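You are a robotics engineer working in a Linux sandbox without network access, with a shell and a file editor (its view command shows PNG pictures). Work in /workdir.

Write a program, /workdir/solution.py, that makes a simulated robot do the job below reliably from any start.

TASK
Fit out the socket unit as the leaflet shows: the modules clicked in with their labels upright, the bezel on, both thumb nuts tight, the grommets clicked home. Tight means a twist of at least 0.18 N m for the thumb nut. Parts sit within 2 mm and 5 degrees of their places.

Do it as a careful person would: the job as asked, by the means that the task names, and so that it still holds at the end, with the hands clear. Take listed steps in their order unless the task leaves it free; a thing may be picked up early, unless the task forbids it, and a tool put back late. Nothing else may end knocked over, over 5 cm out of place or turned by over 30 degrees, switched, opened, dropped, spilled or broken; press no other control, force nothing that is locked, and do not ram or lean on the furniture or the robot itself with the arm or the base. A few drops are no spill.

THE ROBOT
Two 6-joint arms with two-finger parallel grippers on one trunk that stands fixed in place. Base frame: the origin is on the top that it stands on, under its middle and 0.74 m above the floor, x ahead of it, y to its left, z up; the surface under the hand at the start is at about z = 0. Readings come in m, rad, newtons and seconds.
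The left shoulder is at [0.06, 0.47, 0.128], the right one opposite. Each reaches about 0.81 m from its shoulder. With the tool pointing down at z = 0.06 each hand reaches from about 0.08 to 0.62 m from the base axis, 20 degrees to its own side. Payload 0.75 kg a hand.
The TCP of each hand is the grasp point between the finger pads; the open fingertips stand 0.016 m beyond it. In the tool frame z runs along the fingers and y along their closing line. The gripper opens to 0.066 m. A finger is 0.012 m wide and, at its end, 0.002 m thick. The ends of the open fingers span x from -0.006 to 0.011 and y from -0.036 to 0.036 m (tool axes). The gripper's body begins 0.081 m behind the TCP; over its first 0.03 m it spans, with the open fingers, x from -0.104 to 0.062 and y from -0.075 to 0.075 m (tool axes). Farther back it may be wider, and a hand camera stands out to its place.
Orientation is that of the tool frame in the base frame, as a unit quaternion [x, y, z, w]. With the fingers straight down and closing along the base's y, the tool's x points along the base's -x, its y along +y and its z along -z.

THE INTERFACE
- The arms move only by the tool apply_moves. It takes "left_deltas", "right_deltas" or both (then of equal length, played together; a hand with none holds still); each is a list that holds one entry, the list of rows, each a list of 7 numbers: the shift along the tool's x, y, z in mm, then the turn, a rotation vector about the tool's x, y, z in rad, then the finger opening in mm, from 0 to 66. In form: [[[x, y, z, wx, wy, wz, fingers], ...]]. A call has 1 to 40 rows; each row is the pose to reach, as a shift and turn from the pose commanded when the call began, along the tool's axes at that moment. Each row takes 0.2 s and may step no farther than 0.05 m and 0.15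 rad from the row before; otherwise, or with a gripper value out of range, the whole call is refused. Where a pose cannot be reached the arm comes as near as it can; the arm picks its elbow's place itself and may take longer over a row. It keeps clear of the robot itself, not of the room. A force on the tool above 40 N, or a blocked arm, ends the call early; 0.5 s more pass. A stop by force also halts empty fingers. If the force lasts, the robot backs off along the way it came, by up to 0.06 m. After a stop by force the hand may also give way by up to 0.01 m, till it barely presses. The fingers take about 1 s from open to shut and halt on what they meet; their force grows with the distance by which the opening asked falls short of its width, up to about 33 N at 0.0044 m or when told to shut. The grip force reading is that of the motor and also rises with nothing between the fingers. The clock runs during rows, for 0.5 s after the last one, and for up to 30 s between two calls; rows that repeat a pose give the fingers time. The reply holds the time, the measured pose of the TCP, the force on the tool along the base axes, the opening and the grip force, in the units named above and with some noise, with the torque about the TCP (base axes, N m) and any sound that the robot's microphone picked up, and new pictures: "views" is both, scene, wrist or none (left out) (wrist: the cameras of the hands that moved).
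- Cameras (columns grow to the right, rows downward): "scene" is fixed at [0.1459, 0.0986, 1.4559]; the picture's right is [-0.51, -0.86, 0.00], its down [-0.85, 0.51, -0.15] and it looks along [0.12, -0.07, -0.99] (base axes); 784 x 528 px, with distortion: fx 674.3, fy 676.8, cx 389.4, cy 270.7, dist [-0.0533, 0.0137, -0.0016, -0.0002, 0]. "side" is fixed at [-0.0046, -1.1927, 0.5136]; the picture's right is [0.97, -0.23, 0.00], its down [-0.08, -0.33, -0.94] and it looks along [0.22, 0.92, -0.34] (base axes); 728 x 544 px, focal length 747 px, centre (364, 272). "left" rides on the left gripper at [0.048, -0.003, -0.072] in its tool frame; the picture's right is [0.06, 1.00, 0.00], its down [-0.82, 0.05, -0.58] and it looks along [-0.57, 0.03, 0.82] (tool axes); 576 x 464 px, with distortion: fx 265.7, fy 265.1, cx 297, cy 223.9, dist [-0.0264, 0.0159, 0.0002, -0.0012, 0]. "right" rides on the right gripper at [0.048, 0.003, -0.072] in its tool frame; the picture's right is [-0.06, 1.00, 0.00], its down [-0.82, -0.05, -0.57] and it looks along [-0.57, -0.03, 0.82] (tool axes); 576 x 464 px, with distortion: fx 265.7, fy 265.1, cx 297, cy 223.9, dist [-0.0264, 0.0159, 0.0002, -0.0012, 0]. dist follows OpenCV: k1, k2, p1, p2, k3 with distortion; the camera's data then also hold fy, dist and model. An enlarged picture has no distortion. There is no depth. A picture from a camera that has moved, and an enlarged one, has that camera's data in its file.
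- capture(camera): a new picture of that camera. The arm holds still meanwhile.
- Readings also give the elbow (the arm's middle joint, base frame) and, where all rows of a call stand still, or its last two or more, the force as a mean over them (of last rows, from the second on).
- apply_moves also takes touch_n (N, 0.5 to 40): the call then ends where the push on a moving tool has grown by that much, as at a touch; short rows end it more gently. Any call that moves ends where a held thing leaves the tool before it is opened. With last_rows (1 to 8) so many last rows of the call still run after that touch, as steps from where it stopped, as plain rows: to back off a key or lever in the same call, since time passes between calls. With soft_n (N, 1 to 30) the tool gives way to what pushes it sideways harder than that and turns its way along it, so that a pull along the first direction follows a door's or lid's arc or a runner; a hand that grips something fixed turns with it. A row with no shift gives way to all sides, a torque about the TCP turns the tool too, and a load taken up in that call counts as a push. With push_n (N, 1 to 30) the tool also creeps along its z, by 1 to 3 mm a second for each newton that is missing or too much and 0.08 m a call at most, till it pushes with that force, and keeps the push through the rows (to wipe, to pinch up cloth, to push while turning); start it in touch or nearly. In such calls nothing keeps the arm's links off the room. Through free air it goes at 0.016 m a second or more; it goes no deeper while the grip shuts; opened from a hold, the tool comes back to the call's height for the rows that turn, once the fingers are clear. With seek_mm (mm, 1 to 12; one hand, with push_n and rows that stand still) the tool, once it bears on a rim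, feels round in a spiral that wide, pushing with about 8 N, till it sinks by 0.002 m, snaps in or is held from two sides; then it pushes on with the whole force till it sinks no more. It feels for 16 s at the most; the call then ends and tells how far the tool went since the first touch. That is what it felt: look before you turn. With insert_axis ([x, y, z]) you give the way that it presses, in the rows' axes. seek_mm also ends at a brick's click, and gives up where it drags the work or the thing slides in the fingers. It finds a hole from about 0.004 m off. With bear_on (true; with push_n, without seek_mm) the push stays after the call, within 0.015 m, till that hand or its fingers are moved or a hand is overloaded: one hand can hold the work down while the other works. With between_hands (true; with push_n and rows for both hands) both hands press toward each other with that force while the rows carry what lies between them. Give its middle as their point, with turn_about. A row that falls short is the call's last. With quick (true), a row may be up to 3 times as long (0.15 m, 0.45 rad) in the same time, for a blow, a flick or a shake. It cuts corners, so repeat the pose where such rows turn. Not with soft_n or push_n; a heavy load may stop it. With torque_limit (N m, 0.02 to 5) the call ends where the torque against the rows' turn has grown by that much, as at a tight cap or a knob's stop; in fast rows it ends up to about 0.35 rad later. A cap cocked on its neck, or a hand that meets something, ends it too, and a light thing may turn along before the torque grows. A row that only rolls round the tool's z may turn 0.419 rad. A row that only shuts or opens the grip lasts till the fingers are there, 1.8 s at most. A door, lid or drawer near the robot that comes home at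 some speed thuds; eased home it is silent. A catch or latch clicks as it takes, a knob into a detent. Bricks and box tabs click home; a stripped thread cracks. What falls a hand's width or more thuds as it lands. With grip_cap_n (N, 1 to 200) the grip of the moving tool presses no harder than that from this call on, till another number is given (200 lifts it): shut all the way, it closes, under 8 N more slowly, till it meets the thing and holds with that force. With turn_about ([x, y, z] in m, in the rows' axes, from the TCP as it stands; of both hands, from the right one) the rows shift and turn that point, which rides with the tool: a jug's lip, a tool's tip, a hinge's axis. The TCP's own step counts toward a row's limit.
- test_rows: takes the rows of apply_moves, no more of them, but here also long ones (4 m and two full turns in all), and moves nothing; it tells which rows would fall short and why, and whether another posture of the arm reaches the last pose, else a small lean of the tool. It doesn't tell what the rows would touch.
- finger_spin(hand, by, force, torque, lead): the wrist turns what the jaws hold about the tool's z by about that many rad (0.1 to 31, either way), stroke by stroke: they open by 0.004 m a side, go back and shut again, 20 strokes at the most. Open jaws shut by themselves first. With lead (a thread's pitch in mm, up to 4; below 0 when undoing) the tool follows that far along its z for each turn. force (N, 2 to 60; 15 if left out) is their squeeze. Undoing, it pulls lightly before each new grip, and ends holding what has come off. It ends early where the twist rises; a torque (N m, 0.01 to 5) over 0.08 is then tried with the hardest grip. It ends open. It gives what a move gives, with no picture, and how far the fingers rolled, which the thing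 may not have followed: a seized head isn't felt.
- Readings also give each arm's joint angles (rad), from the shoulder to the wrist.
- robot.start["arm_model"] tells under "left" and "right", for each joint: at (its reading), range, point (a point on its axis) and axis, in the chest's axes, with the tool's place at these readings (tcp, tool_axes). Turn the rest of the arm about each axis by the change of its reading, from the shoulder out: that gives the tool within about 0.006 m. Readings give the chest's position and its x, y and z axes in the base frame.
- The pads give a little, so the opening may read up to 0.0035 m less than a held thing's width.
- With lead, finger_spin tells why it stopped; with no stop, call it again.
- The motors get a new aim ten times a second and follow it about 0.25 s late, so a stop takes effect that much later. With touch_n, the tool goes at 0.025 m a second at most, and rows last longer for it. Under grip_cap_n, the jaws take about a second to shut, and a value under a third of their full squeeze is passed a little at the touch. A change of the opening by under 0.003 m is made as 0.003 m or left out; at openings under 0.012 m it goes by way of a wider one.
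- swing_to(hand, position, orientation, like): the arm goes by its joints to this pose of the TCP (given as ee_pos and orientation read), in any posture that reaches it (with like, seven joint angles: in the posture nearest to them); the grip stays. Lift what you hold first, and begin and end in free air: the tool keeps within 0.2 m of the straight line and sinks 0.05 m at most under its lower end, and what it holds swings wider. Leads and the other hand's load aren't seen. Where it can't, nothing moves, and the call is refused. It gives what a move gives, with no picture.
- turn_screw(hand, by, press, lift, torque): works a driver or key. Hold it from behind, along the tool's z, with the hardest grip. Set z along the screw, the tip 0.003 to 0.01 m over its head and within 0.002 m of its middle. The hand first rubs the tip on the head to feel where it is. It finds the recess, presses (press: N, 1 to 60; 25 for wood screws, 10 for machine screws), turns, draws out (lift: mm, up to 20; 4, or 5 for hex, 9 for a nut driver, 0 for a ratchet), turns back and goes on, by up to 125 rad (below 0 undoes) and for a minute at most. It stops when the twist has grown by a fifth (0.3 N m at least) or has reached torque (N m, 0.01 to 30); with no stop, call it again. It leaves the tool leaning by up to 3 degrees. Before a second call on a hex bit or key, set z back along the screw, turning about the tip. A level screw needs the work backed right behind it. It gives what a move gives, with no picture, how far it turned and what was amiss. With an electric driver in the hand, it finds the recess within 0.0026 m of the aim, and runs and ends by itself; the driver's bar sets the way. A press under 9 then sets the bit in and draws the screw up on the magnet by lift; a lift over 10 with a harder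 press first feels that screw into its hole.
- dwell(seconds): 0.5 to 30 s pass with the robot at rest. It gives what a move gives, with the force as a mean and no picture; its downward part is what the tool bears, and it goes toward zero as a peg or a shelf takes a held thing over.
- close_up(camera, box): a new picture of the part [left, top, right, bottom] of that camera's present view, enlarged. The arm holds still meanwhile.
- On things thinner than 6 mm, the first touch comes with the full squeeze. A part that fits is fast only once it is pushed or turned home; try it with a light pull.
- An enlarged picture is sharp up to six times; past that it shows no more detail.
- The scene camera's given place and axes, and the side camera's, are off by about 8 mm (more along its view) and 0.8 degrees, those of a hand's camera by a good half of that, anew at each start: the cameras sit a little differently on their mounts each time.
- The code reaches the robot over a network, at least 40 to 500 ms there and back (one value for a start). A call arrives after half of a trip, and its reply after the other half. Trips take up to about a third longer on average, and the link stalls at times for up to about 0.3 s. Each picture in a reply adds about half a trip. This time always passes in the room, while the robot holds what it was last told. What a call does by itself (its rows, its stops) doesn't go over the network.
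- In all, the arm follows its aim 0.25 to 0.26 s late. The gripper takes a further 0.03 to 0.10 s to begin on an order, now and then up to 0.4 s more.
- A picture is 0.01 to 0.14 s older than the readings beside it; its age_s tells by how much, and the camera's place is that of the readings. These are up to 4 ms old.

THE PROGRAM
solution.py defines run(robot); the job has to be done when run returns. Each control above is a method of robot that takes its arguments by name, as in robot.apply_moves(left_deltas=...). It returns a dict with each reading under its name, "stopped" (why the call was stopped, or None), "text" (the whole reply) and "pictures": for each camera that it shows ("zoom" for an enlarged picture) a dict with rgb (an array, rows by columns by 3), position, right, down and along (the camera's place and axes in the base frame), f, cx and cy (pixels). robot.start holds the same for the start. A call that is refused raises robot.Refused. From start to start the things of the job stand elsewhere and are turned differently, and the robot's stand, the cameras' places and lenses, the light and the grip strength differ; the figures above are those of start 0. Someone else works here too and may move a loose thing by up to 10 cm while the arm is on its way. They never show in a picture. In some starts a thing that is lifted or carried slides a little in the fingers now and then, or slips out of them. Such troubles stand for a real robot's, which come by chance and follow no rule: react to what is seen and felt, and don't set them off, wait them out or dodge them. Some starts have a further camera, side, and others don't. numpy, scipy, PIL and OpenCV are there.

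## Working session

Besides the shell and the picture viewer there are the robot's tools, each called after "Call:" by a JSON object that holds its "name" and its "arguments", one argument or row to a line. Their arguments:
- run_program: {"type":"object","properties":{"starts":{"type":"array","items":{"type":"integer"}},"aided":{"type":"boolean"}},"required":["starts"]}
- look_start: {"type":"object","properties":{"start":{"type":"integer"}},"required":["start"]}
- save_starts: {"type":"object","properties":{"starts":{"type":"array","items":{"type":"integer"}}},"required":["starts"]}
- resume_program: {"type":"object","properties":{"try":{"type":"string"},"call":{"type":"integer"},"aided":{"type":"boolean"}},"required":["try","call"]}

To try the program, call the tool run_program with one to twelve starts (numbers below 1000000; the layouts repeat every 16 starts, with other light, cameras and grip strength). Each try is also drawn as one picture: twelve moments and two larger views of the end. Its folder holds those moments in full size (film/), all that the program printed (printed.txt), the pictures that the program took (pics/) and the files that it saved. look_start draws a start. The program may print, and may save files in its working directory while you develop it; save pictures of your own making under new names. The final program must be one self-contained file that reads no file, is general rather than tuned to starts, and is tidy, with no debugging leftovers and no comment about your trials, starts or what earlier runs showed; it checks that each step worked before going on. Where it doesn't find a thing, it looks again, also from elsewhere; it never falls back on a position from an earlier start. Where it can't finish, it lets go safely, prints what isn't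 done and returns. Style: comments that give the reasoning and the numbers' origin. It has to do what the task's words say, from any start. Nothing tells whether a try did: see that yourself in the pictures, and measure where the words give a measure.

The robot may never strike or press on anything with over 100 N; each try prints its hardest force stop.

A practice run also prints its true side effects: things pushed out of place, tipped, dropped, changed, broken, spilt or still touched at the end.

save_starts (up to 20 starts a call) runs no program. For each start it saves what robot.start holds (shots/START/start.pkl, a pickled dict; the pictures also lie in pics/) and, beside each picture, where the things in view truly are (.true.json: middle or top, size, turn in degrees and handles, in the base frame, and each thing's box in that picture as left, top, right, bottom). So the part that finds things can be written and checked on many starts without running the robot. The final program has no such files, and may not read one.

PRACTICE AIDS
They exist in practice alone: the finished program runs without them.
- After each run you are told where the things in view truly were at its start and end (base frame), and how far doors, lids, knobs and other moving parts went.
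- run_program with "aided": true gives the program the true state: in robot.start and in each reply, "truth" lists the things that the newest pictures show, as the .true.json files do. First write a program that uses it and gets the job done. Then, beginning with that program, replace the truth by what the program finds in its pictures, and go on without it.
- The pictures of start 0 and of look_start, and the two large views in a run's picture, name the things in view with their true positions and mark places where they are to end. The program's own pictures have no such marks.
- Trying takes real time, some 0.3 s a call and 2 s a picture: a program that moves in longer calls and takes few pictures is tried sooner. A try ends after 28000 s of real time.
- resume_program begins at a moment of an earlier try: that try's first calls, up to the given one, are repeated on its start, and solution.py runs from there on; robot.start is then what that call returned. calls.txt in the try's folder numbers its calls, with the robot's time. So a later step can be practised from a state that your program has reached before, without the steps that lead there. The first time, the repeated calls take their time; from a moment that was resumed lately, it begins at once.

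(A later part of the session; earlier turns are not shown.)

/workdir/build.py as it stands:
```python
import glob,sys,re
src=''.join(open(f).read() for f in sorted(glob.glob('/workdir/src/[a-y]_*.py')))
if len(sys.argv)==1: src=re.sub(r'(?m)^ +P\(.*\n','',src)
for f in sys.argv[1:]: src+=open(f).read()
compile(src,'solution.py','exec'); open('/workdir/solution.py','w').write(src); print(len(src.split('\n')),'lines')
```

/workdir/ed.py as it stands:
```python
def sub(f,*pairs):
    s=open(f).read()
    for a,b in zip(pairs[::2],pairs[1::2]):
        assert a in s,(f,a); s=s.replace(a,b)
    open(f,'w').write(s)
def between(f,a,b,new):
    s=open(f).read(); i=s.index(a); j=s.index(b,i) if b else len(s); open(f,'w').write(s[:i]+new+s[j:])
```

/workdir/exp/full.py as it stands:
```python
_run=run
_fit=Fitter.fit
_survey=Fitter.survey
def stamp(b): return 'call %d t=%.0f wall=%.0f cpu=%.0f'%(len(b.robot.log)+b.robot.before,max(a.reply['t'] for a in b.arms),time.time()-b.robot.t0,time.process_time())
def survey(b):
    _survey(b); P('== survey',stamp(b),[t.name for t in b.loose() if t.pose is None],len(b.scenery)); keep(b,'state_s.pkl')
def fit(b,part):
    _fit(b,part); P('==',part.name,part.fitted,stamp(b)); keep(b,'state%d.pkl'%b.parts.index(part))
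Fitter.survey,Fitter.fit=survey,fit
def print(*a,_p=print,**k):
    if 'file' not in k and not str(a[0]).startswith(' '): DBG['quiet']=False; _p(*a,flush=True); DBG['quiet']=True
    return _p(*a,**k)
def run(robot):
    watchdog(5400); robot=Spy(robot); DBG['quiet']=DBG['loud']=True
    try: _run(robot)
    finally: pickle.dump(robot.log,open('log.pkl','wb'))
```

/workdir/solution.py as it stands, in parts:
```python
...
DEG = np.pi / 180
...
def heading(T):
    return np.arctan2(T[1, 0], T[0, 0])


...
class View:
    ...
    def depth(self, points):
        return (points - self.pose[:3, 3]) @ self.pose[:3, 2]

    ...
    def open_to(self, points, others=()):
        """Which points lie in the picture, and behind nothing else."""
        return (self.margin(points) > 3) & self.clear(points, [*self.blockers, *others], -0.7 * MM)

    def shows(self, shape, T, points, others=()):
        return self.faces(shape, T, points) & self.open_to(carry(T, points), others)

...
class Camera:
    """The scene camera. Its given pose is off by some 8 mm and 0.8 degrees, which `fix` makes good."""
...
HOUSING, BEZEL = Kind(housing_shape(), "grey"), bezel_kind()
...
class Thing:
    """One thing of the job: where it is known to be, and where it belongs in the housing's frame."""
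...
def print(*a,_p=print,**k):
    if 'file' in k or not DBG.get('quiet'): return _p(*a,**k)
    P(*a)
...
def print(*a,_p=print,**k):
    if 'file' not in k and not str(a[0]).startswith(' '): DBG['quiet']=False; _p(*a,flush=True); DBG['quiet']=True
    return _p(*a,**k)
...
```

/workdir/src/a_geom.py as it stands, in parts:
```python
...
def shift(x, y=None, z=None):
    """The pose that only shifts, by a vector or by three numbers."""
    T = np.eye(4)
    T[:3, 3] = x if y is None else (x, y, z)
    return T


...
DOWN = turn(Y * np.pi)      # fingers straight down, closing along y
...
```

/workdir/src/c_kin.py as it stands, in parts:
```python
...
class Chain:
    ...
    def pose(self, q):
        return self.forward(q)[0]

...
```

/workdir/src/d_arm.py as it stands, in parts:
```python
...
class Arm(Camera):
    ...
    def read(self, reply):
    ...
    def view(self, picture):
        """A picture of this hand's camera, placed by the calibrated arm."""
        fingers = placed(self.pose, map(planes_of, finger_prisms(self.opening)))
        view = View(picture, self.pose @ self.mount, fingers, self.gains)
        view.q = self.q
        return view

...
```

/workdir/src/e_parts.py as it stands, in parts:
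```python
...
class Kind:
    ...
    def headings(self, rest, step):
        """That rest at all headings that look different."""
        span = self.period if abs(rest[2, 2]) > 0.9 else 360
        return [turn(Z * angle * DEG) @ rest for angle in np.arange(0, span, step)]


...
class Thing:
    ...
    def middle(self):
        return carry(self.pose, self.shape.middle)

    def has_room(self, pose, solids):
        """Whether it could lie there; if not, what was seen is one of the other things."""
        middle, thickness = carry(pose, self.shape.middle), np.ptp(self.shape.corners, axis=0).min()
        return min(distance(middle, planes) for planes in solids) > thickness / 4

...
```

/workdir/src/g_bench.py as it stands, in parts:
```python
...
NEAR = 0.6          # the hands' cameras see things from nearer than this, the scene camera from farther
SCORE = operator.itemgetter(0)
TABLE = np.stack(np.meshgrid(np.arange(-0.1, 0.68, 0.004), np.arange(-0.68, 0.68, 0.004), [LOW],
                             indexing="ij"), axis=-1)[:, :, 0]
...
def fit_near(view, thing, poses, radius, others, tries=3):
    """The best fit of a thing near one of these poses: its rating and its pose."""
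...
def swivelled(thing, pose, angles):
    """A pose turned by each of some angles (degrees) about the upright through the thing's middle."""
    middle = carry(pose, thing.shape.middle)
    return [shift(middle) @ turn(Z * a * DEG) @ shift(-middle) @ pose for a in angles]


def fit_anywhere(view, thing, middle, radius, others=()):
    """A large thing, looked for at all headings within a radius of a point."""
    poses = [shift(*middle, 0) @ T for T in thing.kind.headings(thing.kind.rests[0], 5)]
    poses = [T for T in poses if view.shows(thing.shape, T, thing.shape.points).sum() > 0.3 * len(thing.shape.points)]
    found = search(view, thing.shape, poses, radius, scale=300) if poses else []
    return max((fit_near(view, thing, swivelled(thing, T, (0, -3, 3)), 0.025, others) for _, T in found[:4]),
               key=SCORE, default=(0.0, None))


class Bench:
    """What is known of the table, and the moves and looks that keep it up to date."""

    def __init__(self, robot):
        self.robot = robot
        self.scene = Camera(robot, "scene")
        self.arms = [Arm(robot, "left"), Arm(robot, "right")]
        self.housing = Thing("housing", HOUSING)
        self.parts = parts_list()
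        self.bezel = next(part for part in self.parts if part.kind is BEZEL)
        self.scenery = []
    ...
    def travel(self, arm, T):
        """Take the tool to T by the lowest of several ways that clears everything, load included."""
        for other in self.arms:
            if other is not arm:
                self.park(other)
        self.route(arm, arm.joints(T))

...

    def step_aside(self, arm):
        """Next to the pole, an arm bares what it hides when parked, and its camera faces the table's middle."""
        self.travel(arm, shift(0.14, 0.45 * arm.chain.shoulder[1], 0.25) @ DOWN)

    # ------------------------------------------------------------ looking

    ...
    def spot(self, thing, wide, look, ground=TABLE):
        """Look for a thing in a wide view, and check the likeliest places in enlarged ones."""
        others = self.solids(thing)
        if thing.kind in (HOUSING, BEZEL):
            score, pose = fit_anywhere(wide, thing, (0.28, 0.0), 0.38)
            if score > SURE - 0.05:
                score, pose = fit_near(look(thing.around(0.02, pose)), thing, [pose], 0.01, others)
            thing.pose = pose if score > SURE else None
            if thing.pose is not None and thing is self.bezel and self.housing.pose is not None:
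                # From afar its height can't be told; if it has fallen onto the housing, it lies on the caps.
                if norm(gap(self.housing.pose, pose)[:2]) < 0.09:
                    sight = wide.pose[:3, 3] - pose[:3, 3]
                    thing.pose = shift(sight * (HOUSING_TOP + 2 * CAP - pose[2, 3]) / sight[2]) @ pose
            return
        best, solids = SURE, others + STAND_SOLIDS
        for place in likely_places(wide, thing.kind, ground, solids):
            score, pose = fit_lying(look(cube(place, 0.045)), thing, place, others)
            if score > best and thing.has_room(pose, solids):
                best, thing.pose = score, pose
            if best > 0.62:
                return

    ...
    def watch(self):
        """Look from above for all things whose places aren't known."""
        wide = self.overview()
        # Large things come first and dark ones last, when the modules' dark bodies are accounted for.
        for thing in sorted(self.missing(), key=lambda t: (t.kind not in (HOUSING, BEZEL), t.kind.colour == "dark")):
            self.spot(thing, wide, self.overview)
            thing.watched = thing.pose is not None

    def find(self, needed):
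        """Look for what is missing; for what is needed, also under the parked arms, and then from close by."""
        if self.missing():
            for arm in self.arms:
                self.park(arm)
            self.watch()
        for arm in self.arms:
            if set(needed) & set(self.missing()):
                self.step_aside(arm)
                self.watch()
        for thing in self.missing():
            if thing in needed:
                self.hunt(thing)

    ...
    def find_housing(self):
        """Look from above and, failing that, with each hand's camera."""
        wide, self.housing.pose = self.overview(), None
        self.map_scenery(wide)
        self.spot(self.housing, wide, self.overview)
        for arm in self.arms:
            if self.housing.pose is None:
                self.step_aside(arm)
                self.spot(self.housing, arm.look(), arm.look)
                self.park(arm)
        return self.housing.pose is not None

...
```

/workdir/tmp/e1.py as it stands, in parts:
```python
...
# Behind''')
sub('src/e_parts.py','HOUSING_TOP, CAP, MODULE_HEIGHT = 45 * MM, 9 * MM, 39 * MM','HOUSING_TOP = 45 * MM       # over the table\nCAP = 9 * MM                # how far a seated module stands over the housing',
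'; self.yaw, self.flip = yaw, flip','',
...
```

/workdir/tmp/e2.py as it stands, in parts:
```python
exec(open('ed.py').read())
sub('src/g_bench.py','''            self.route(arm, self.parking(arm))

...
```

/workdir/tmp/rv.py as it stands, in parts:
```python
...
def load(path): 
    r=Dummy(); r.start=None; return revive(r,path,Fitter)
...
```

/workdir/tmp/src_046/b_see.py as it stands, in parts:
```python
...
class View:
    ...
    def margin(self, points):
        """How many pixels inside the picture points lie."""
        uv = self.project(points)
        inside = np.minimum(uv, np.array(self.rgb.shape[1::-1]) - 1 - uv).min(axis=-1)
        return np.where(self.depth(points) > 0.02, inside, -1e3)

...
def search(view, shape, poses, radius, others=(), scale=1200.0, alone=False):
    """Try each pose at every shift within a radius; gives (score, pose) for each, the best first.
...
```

View /workdir/tmp/m.png

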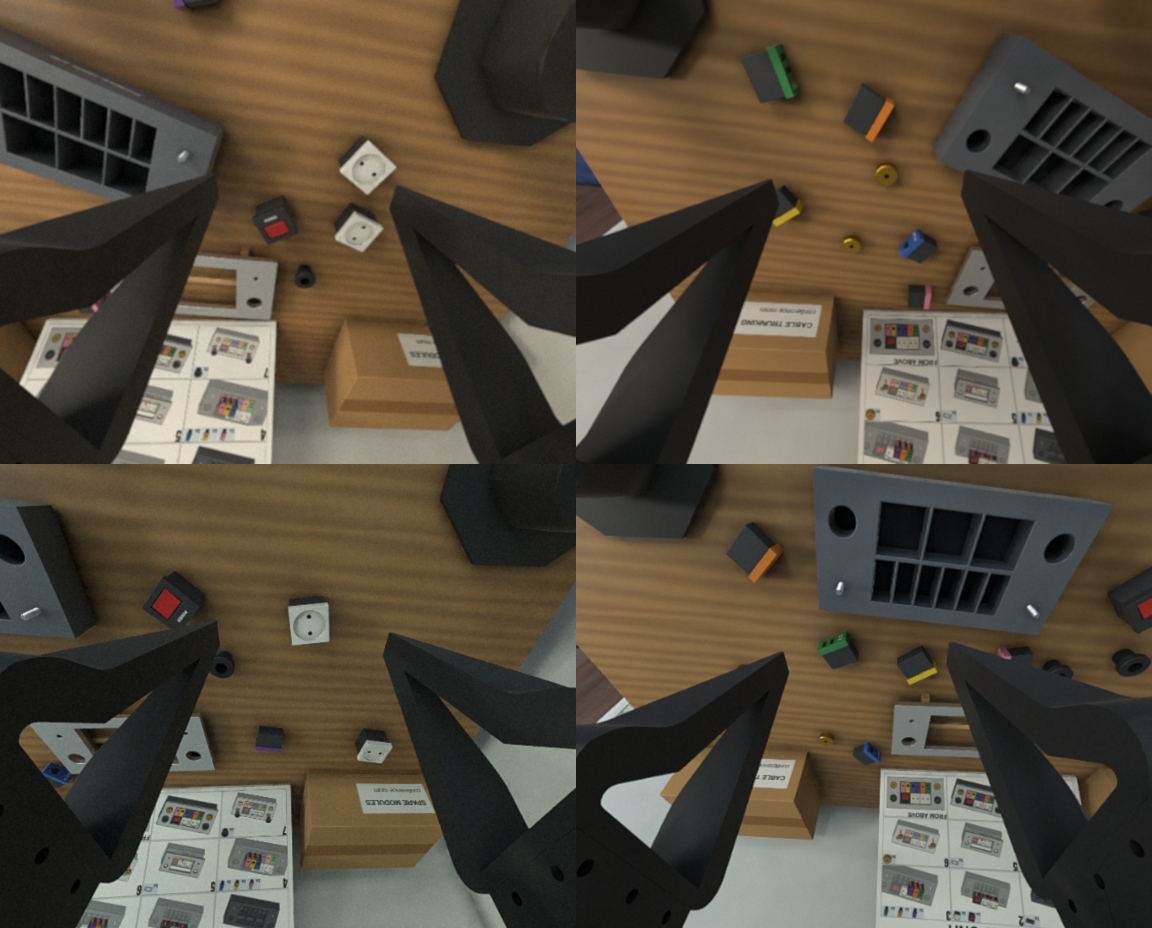

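```bash
cd /workdir; cat > tmp/e3.py <<'E'
exec(open('ed.py').read())
between('src/g_bench.py','def fit_anywhere','\n\nclass Bench','''def fit_anywhere(view, thing, middle, radius):
    """A large thing, looked for at all headings within a radius of a point."""
    shape, middles, found = thing.shape, [middle], []
    if view.pose[2, 3] < NEAR:      # from close by its looks change with its place, so it goes square by square
        steps = np.arange(-radius, radius + 0.04, 0.08)
        middles, radius = np.add(middle, list(itertools.product(steps, steps))), 0.05
    for place in middles:
        poses = [shift(*place, 0) @ T for T in thing.kind.headings(thing.kind.rests[0], 5)]
        if view.margin(poses[0][:3, 3]) > 0:
            found += search(view, shape, poses, radius, scale=300)
    return max((fit_near(view, thing, swivelled(thing, T, (0, -3, 3)), 0.025, ())
                for _, T in sorted(found, key=SCORE)[-4:]), key=SCORE, default=(0.0, None))
''')
sub('src/g_bench.py','''    def step_aside(self, arm):
        """Next to the pole, an arm bares what it hides when parked, and its camera faces the table's middle."""
        self.travel(arm, shift(0.14, 0.45 * arm.chain.shoulder[1], 0.25) @ DOWN)

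''','','''                self.step_aside(arm)
                self.watch()''','''                self.travel(arm, shift(0.14, 0.45 * arm.chain.shoulder[1], 0.25) @ DOWN)
                self.watch()''','''                self.step_aside(arm)
''','''                self.travel(arm, shift(0.18, 0.2 * arm.chain.shoulder[1], 0.27) @ DOWN)
''',"with each hand's camera.","with each hand's camera from high over the table's middle.",
'thing.has_room(pose, solids)','thing.has_room(pose, solids, sure=score > 0.7)')
sub('src/e_parts.py','''    def has_room(self, pose, solids):
        """Whether it could lie there; if not, what was seen is one of the other things."""
''','''    def has_room(self, pose, solids, sure):
        """Whether it could lie there; if not, what was seen is one of the other things.

        The solids leave out their holes, so a part that is clearly seen may be half sunk into one.
        """
''','for planes in solids) > thickness / 4','for planes in solids) > (0 if sure else thickness / 4)')
E
cp -r src tmp/src_047; python tmp/e3.py; python build.py; cat runs/046_start86/pics/008_left.json; cat runs/046_start86/pics/003_scene.json; cat tmp/replay.py | head -40
```

```text
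2214 lines
{"position": [0.0924, 0.2087, 0.3217], "right": [-0.0578, 0.9984, -0.0018], "down": [0.8173, 0.0484, 0.5741], "along": [0.5732, 0.0316, -0.8187], "f": 265.7, "cx": 297.0, "cy": 223.9, "fy": 265.1, "dist": [-0.0264, 0.0159, 0.0002, -0.0012, 0], "model": "radial", "age_s": 0.121}{"position": [-0.0846, 0.0698, 1.0327], "right": [-0.2237, -0.9746, 0.0], "down": [-0.9066, 0.2081, -0.367], "along": [0.3577, -0.0821, -0.9302], "f": 618.8, "cx": 389.4, "cy": 270.7, "fy": 621.1, "dist": [-0.0533, 0.0137, -0.0016, -0.0002, 0], "model": "radial", "age_s": 0.102}# replay a recorded run through the sources it ran with; dump perception samples
import sys,glob,json,os,pickle,cv2,numpy as np
RUN,srcdir=sys.argv[1],sys.argv[2]
exec(''.join(open(f).read() for f in sorted(glob.glob(srcdir+'/[a-y]_*.py'))))
def P(*a): pass
sound=P
log=pickle.load(open(RUN+'/log.pkl','rb')); start=pickle.load(open(RUN+'/state_s.pkl','rb'))['start']
files=[f for f in sorted(glob.glob(RUN+'/pics/*.json'),key=lambda f:int(os.path.basename(f).split('_')[0])) if '/000_' not in f and 'true' not in f]
class Done(BaseException): pass
class Fake:
    class Refused(Exception): pass
    def __init__(s): s.start=start; s.n=0; s.k=0
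    def __getattr__(s,name):
        def call(**k):
            if s.n>=len(log) or log[s.n][0]!=name: print('diverged at',s.n,len(log),name); raise Done
            r=dict(log[s.n][2]); s.n+=1
            if name in('capture','close_up'):
                f=files[s.k]; s.k+=1; d=json.load(open(f)); d['rgb']=cv2.imread(f[:-5]+'.png')[...,::-1].copy(); d['file']=f[:-5]+'.png'
                r['pictures']={'zoom' if name=='close_up' else k['camera']:d}
            return r
        return call
_vi=View.__init__
def vi(s,picture,camera_pose=None,blockers=(),gains=1.0): _vi(s,picture,camera_pose,blockers,gains); s.file=picture.get('file'); s.gains=gains
View.__init__=vi
S=[]
def pv(v): return {k:x for k,x in v.__dict__.items() if k!='rgb'}
def name_of(shape):
    return next(t.name for t in [B.housing]+B.parts+B.scenery+[Thing('x',Kind(shape,''))] if t.shape is shape)
def lodged(): return [(i,p.seat,p.lift) for i,p in enumerate(B.parts) if p.lift is not None]
_t,_f,_r=track,fit_near,refine
def track(view,shape,T,doubt,others=(),starts=()):
    f=_t(view,shape,T,doubt,others,starts); S.append(dict(who=sys._getframe(1).f_code.co_name,name=name_of(shape),view=pv(view),T=T,doubt=doubt,others=others,starts=list(starts),pose=f.pose,score=f.support,lodged=lodged(),call=R.n)); return f
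def fit_near(view,thing,poses,radius,others,*a):
    r=_f(view,thing,poses,radius,others,*a); S.append(dict(who=sys._getframe(1).f_code.co_name,name=thing.name,view=pv(view),T=thing.pose,poses=poses,radius=radius,others=others,pose=r[1],score=r[0],lodged=lodged(),call=R.n)); return r
def refine(views,shape,T,doubt,expected=None,others=(),*a,**k):
    f=_r(views,shape,T,doubt,expected,others,*a,**k); fr=sys._getframe(1)
    if 'proud' in (fr.f_code.co_name,fr.f_back.f_code.co_name): S.append(dict(who='proud',name=name_of(shape),view=pv(views[0]),T=T,doubt=doubt,others=others,pose=f.pose,score=f.support,lodged=lodged(),call=R.n,housing=B.housing.pose))
    return f
R=Fake(); _F=Fitter
def Fitter(r):
```

```bash
cd /workdir; cat > tmp/e4.py <<'E'
exec(open('ed.py').read())
between('src/g_bench.py','def fit_anywhere','\n\nclass Bench','''def fit_anywhere(view, thing, middle, radius):
    """A large thing, looked for at all headings within a radius of a point."""
    shape, places, found = thing.shape, np.array([(*middle, 0)]), []
    if view.pose[2, 3] < NEAR:      # from close by its looks change with its place, so it goes square by square
        places, radius = TABLE[::20, ::20].reshape(-1, 3), 0.05
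        places = places[view.open_to(places) & (view.depth(places) < NEAR)]
    for x, y, _ in places:
        poses = [shift(x, y, 0) @ T for T in thing.kind.headings(thing.kind.rests[0], 5)]
        poses = [T for T in poses if view.shows(shape, T, shape.points).mean() > 0.3]
        found += search(view, shape, poses, radius, scale=300) if poses else []
    return max((fit_near(view, thing, swivelled(thing, T, (0, -3, 3)), 0.025, ())
                for _, T in sorted(found, key=SCORE)[-4:]), key=SCORE, default=(0.0, None))
''')
E
python tmp/e4.py; python build.py; cat > tmp/fa.py <<'E'
import glob,json,time,pickle,sys
exec(open('solution.py').read())
np.set_printoptions(precision=0,suppress=True)
for run in sorted(glob.glob('runs/046_*'))[int(sys.argv[1])::2]:
    for f in sorted(glob.glob(run+'/pics/0[01]*_left.png')+glob.glob(run+'/pics/0[01]*_right.png'))[2:4]:
        d=json.load(open(f[:-4]+'.json')); d['rgb']=cv2.imread(f)[...,::-1].copy()
        class R: start=dict(pictures=dict(c=d))
        c=Camera(R,'c'); v=c.view(d)
        mount=np.eye(4)
        for kind in (HOUSING,BEZEL):
            t=time.time(); s,T=fit_anywhere(v,Thing('h',kind),(0.28,0),0.38)
            print(f[5:],kind.colour,round(s,2),None if T is None else (T[:3,3]*1000,round(heading(T)/DEG)),'%.0fs'%(time.time()-t),flush=True)
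E
(timeout 500 python tmp/fa.py 0 > tmp/fa0.txt &  timeout 500 python tmp/fa.py 1 > tmp/fa1.txt; wait); cat tmp/fa0.txt tmp/fa1.txt | sort
```

```text
2214 lines
046_start79/pics/008_left.png grey 0.78 (array([150.,  -4.,  41.]), -95) 13s
046_start79/pics/008_left.png light 0.57 (array([153., -16.,  21.]), -95) 12s
046_start79/pics/016_right.png grey 0.7 (array([166.,   7.,  49.]), -91) 13s
046_start79/pics/016_right.png light 0.68 (array([661., 388.,  28.]), -141) 16s
046_start80/pics/008_left.png grey 0.68 (array([191., -53.,  53.]), 141) 13s
046_start80/pics/008_left.png light 0.58 (array([642., 174.,  23.]), -177) 12s
046_start80/pics/016_right.png grey 0.66 (array([226., -39.,  47.]), 138) 15s
046_start80/pics/016_right.png light 0.56 (array([ 717., -122.,   18.]), 1) 14s
046_start82/pics/009_left.png grey 0.72 (array([164.,  41.,  55.]), 78) 14s
046_start82/pics/009_left.png light 0.69 (array([423.,  87.,  35.]), -91) 13s
046_start82/pics/017_right.png grey 0.73 (array([112.,  46.,  49.]), 78) 14s
046_start82/pics/017_right.png light 0.46 (array([615., -72.,  21.]), -87) 14s
046_start84/pics/009_left.png grey 0.82 (array([140.,  66.,  35.]), -90) 14s
046_start84/pics/009_left.png light 0.53 (array([616.,  30.,  28.]), 156) 14s
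046_start84/pics/017_right.png grey 0.45 (array([ 445., -698.,   44.]), -49) 14s
046_start84/pics/017_right.png light 0.52 (array([ 603., -101.,   22.]), 6) 14s
046_start85/pics/008_left.png grey 0.43 (array([556., -89.,  43.]), -25) 12s
046_start85/pics/008_left.png light 0.56 (array([660., 165.,  22.]), -176) 11s
046_start85/pics/016_right.png grey 0.76 (array([ 147., -143.,   41.]), 81) 12s
046_start85/pics/016_right.png light 0.53 (array([ 606., -159.,   23.]), 177) 13s
046_start86/pics/008_left.png grey 0.69 (array([190.,  -8.,  52.]), -112) 12s
046_start86/pics/008_left.png light 0.53 (array([659., 127.,  21.]), 0) 12s
046_start86/pics/016_right.png grey 0.69 (array([209.,  -3.,  50.]), -118) 14s
046_start86/pics/016_right.png light 0.49 (array([ 583., -128.,   21.]), 83) 13s
046_start88/pics/008_left.png grey 0.61 (array([213.,  60.,  44.]), 91) 15s
046_start88/pics/008_left.png light 0.52 (array([702., 191.,  28.]), 5) 16s
046_start88/pics/019_right.png grey 0.71 (array([181.,  68.,  41.]), 90) 19s
046_start88/pics/019_right.png light 0.55 (array([622., -99.,  23.]), 4) 18s
046_start91/pics/009_left.png grey 0.72 (array([212.,  89.,  29.]), -65) 17s
046_start91/pics/009_left.png light 0.64 (array([447., 118.,  15.]), -92) 15s
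046_start91/pics/017_right.png grey 0.42 (array([ 480., -483.,   42.]), 154) 17s
046_start91/pics/017_right.png light 0.63 (array([606., 347.,  24.]), 41) 16s
```

```bash
cd /workdir; python build.py exp/devkit.py exp/full.py; rm -rf tmp/src_047; cp -r src tmp/src_047
```

```text
2336 lines
```

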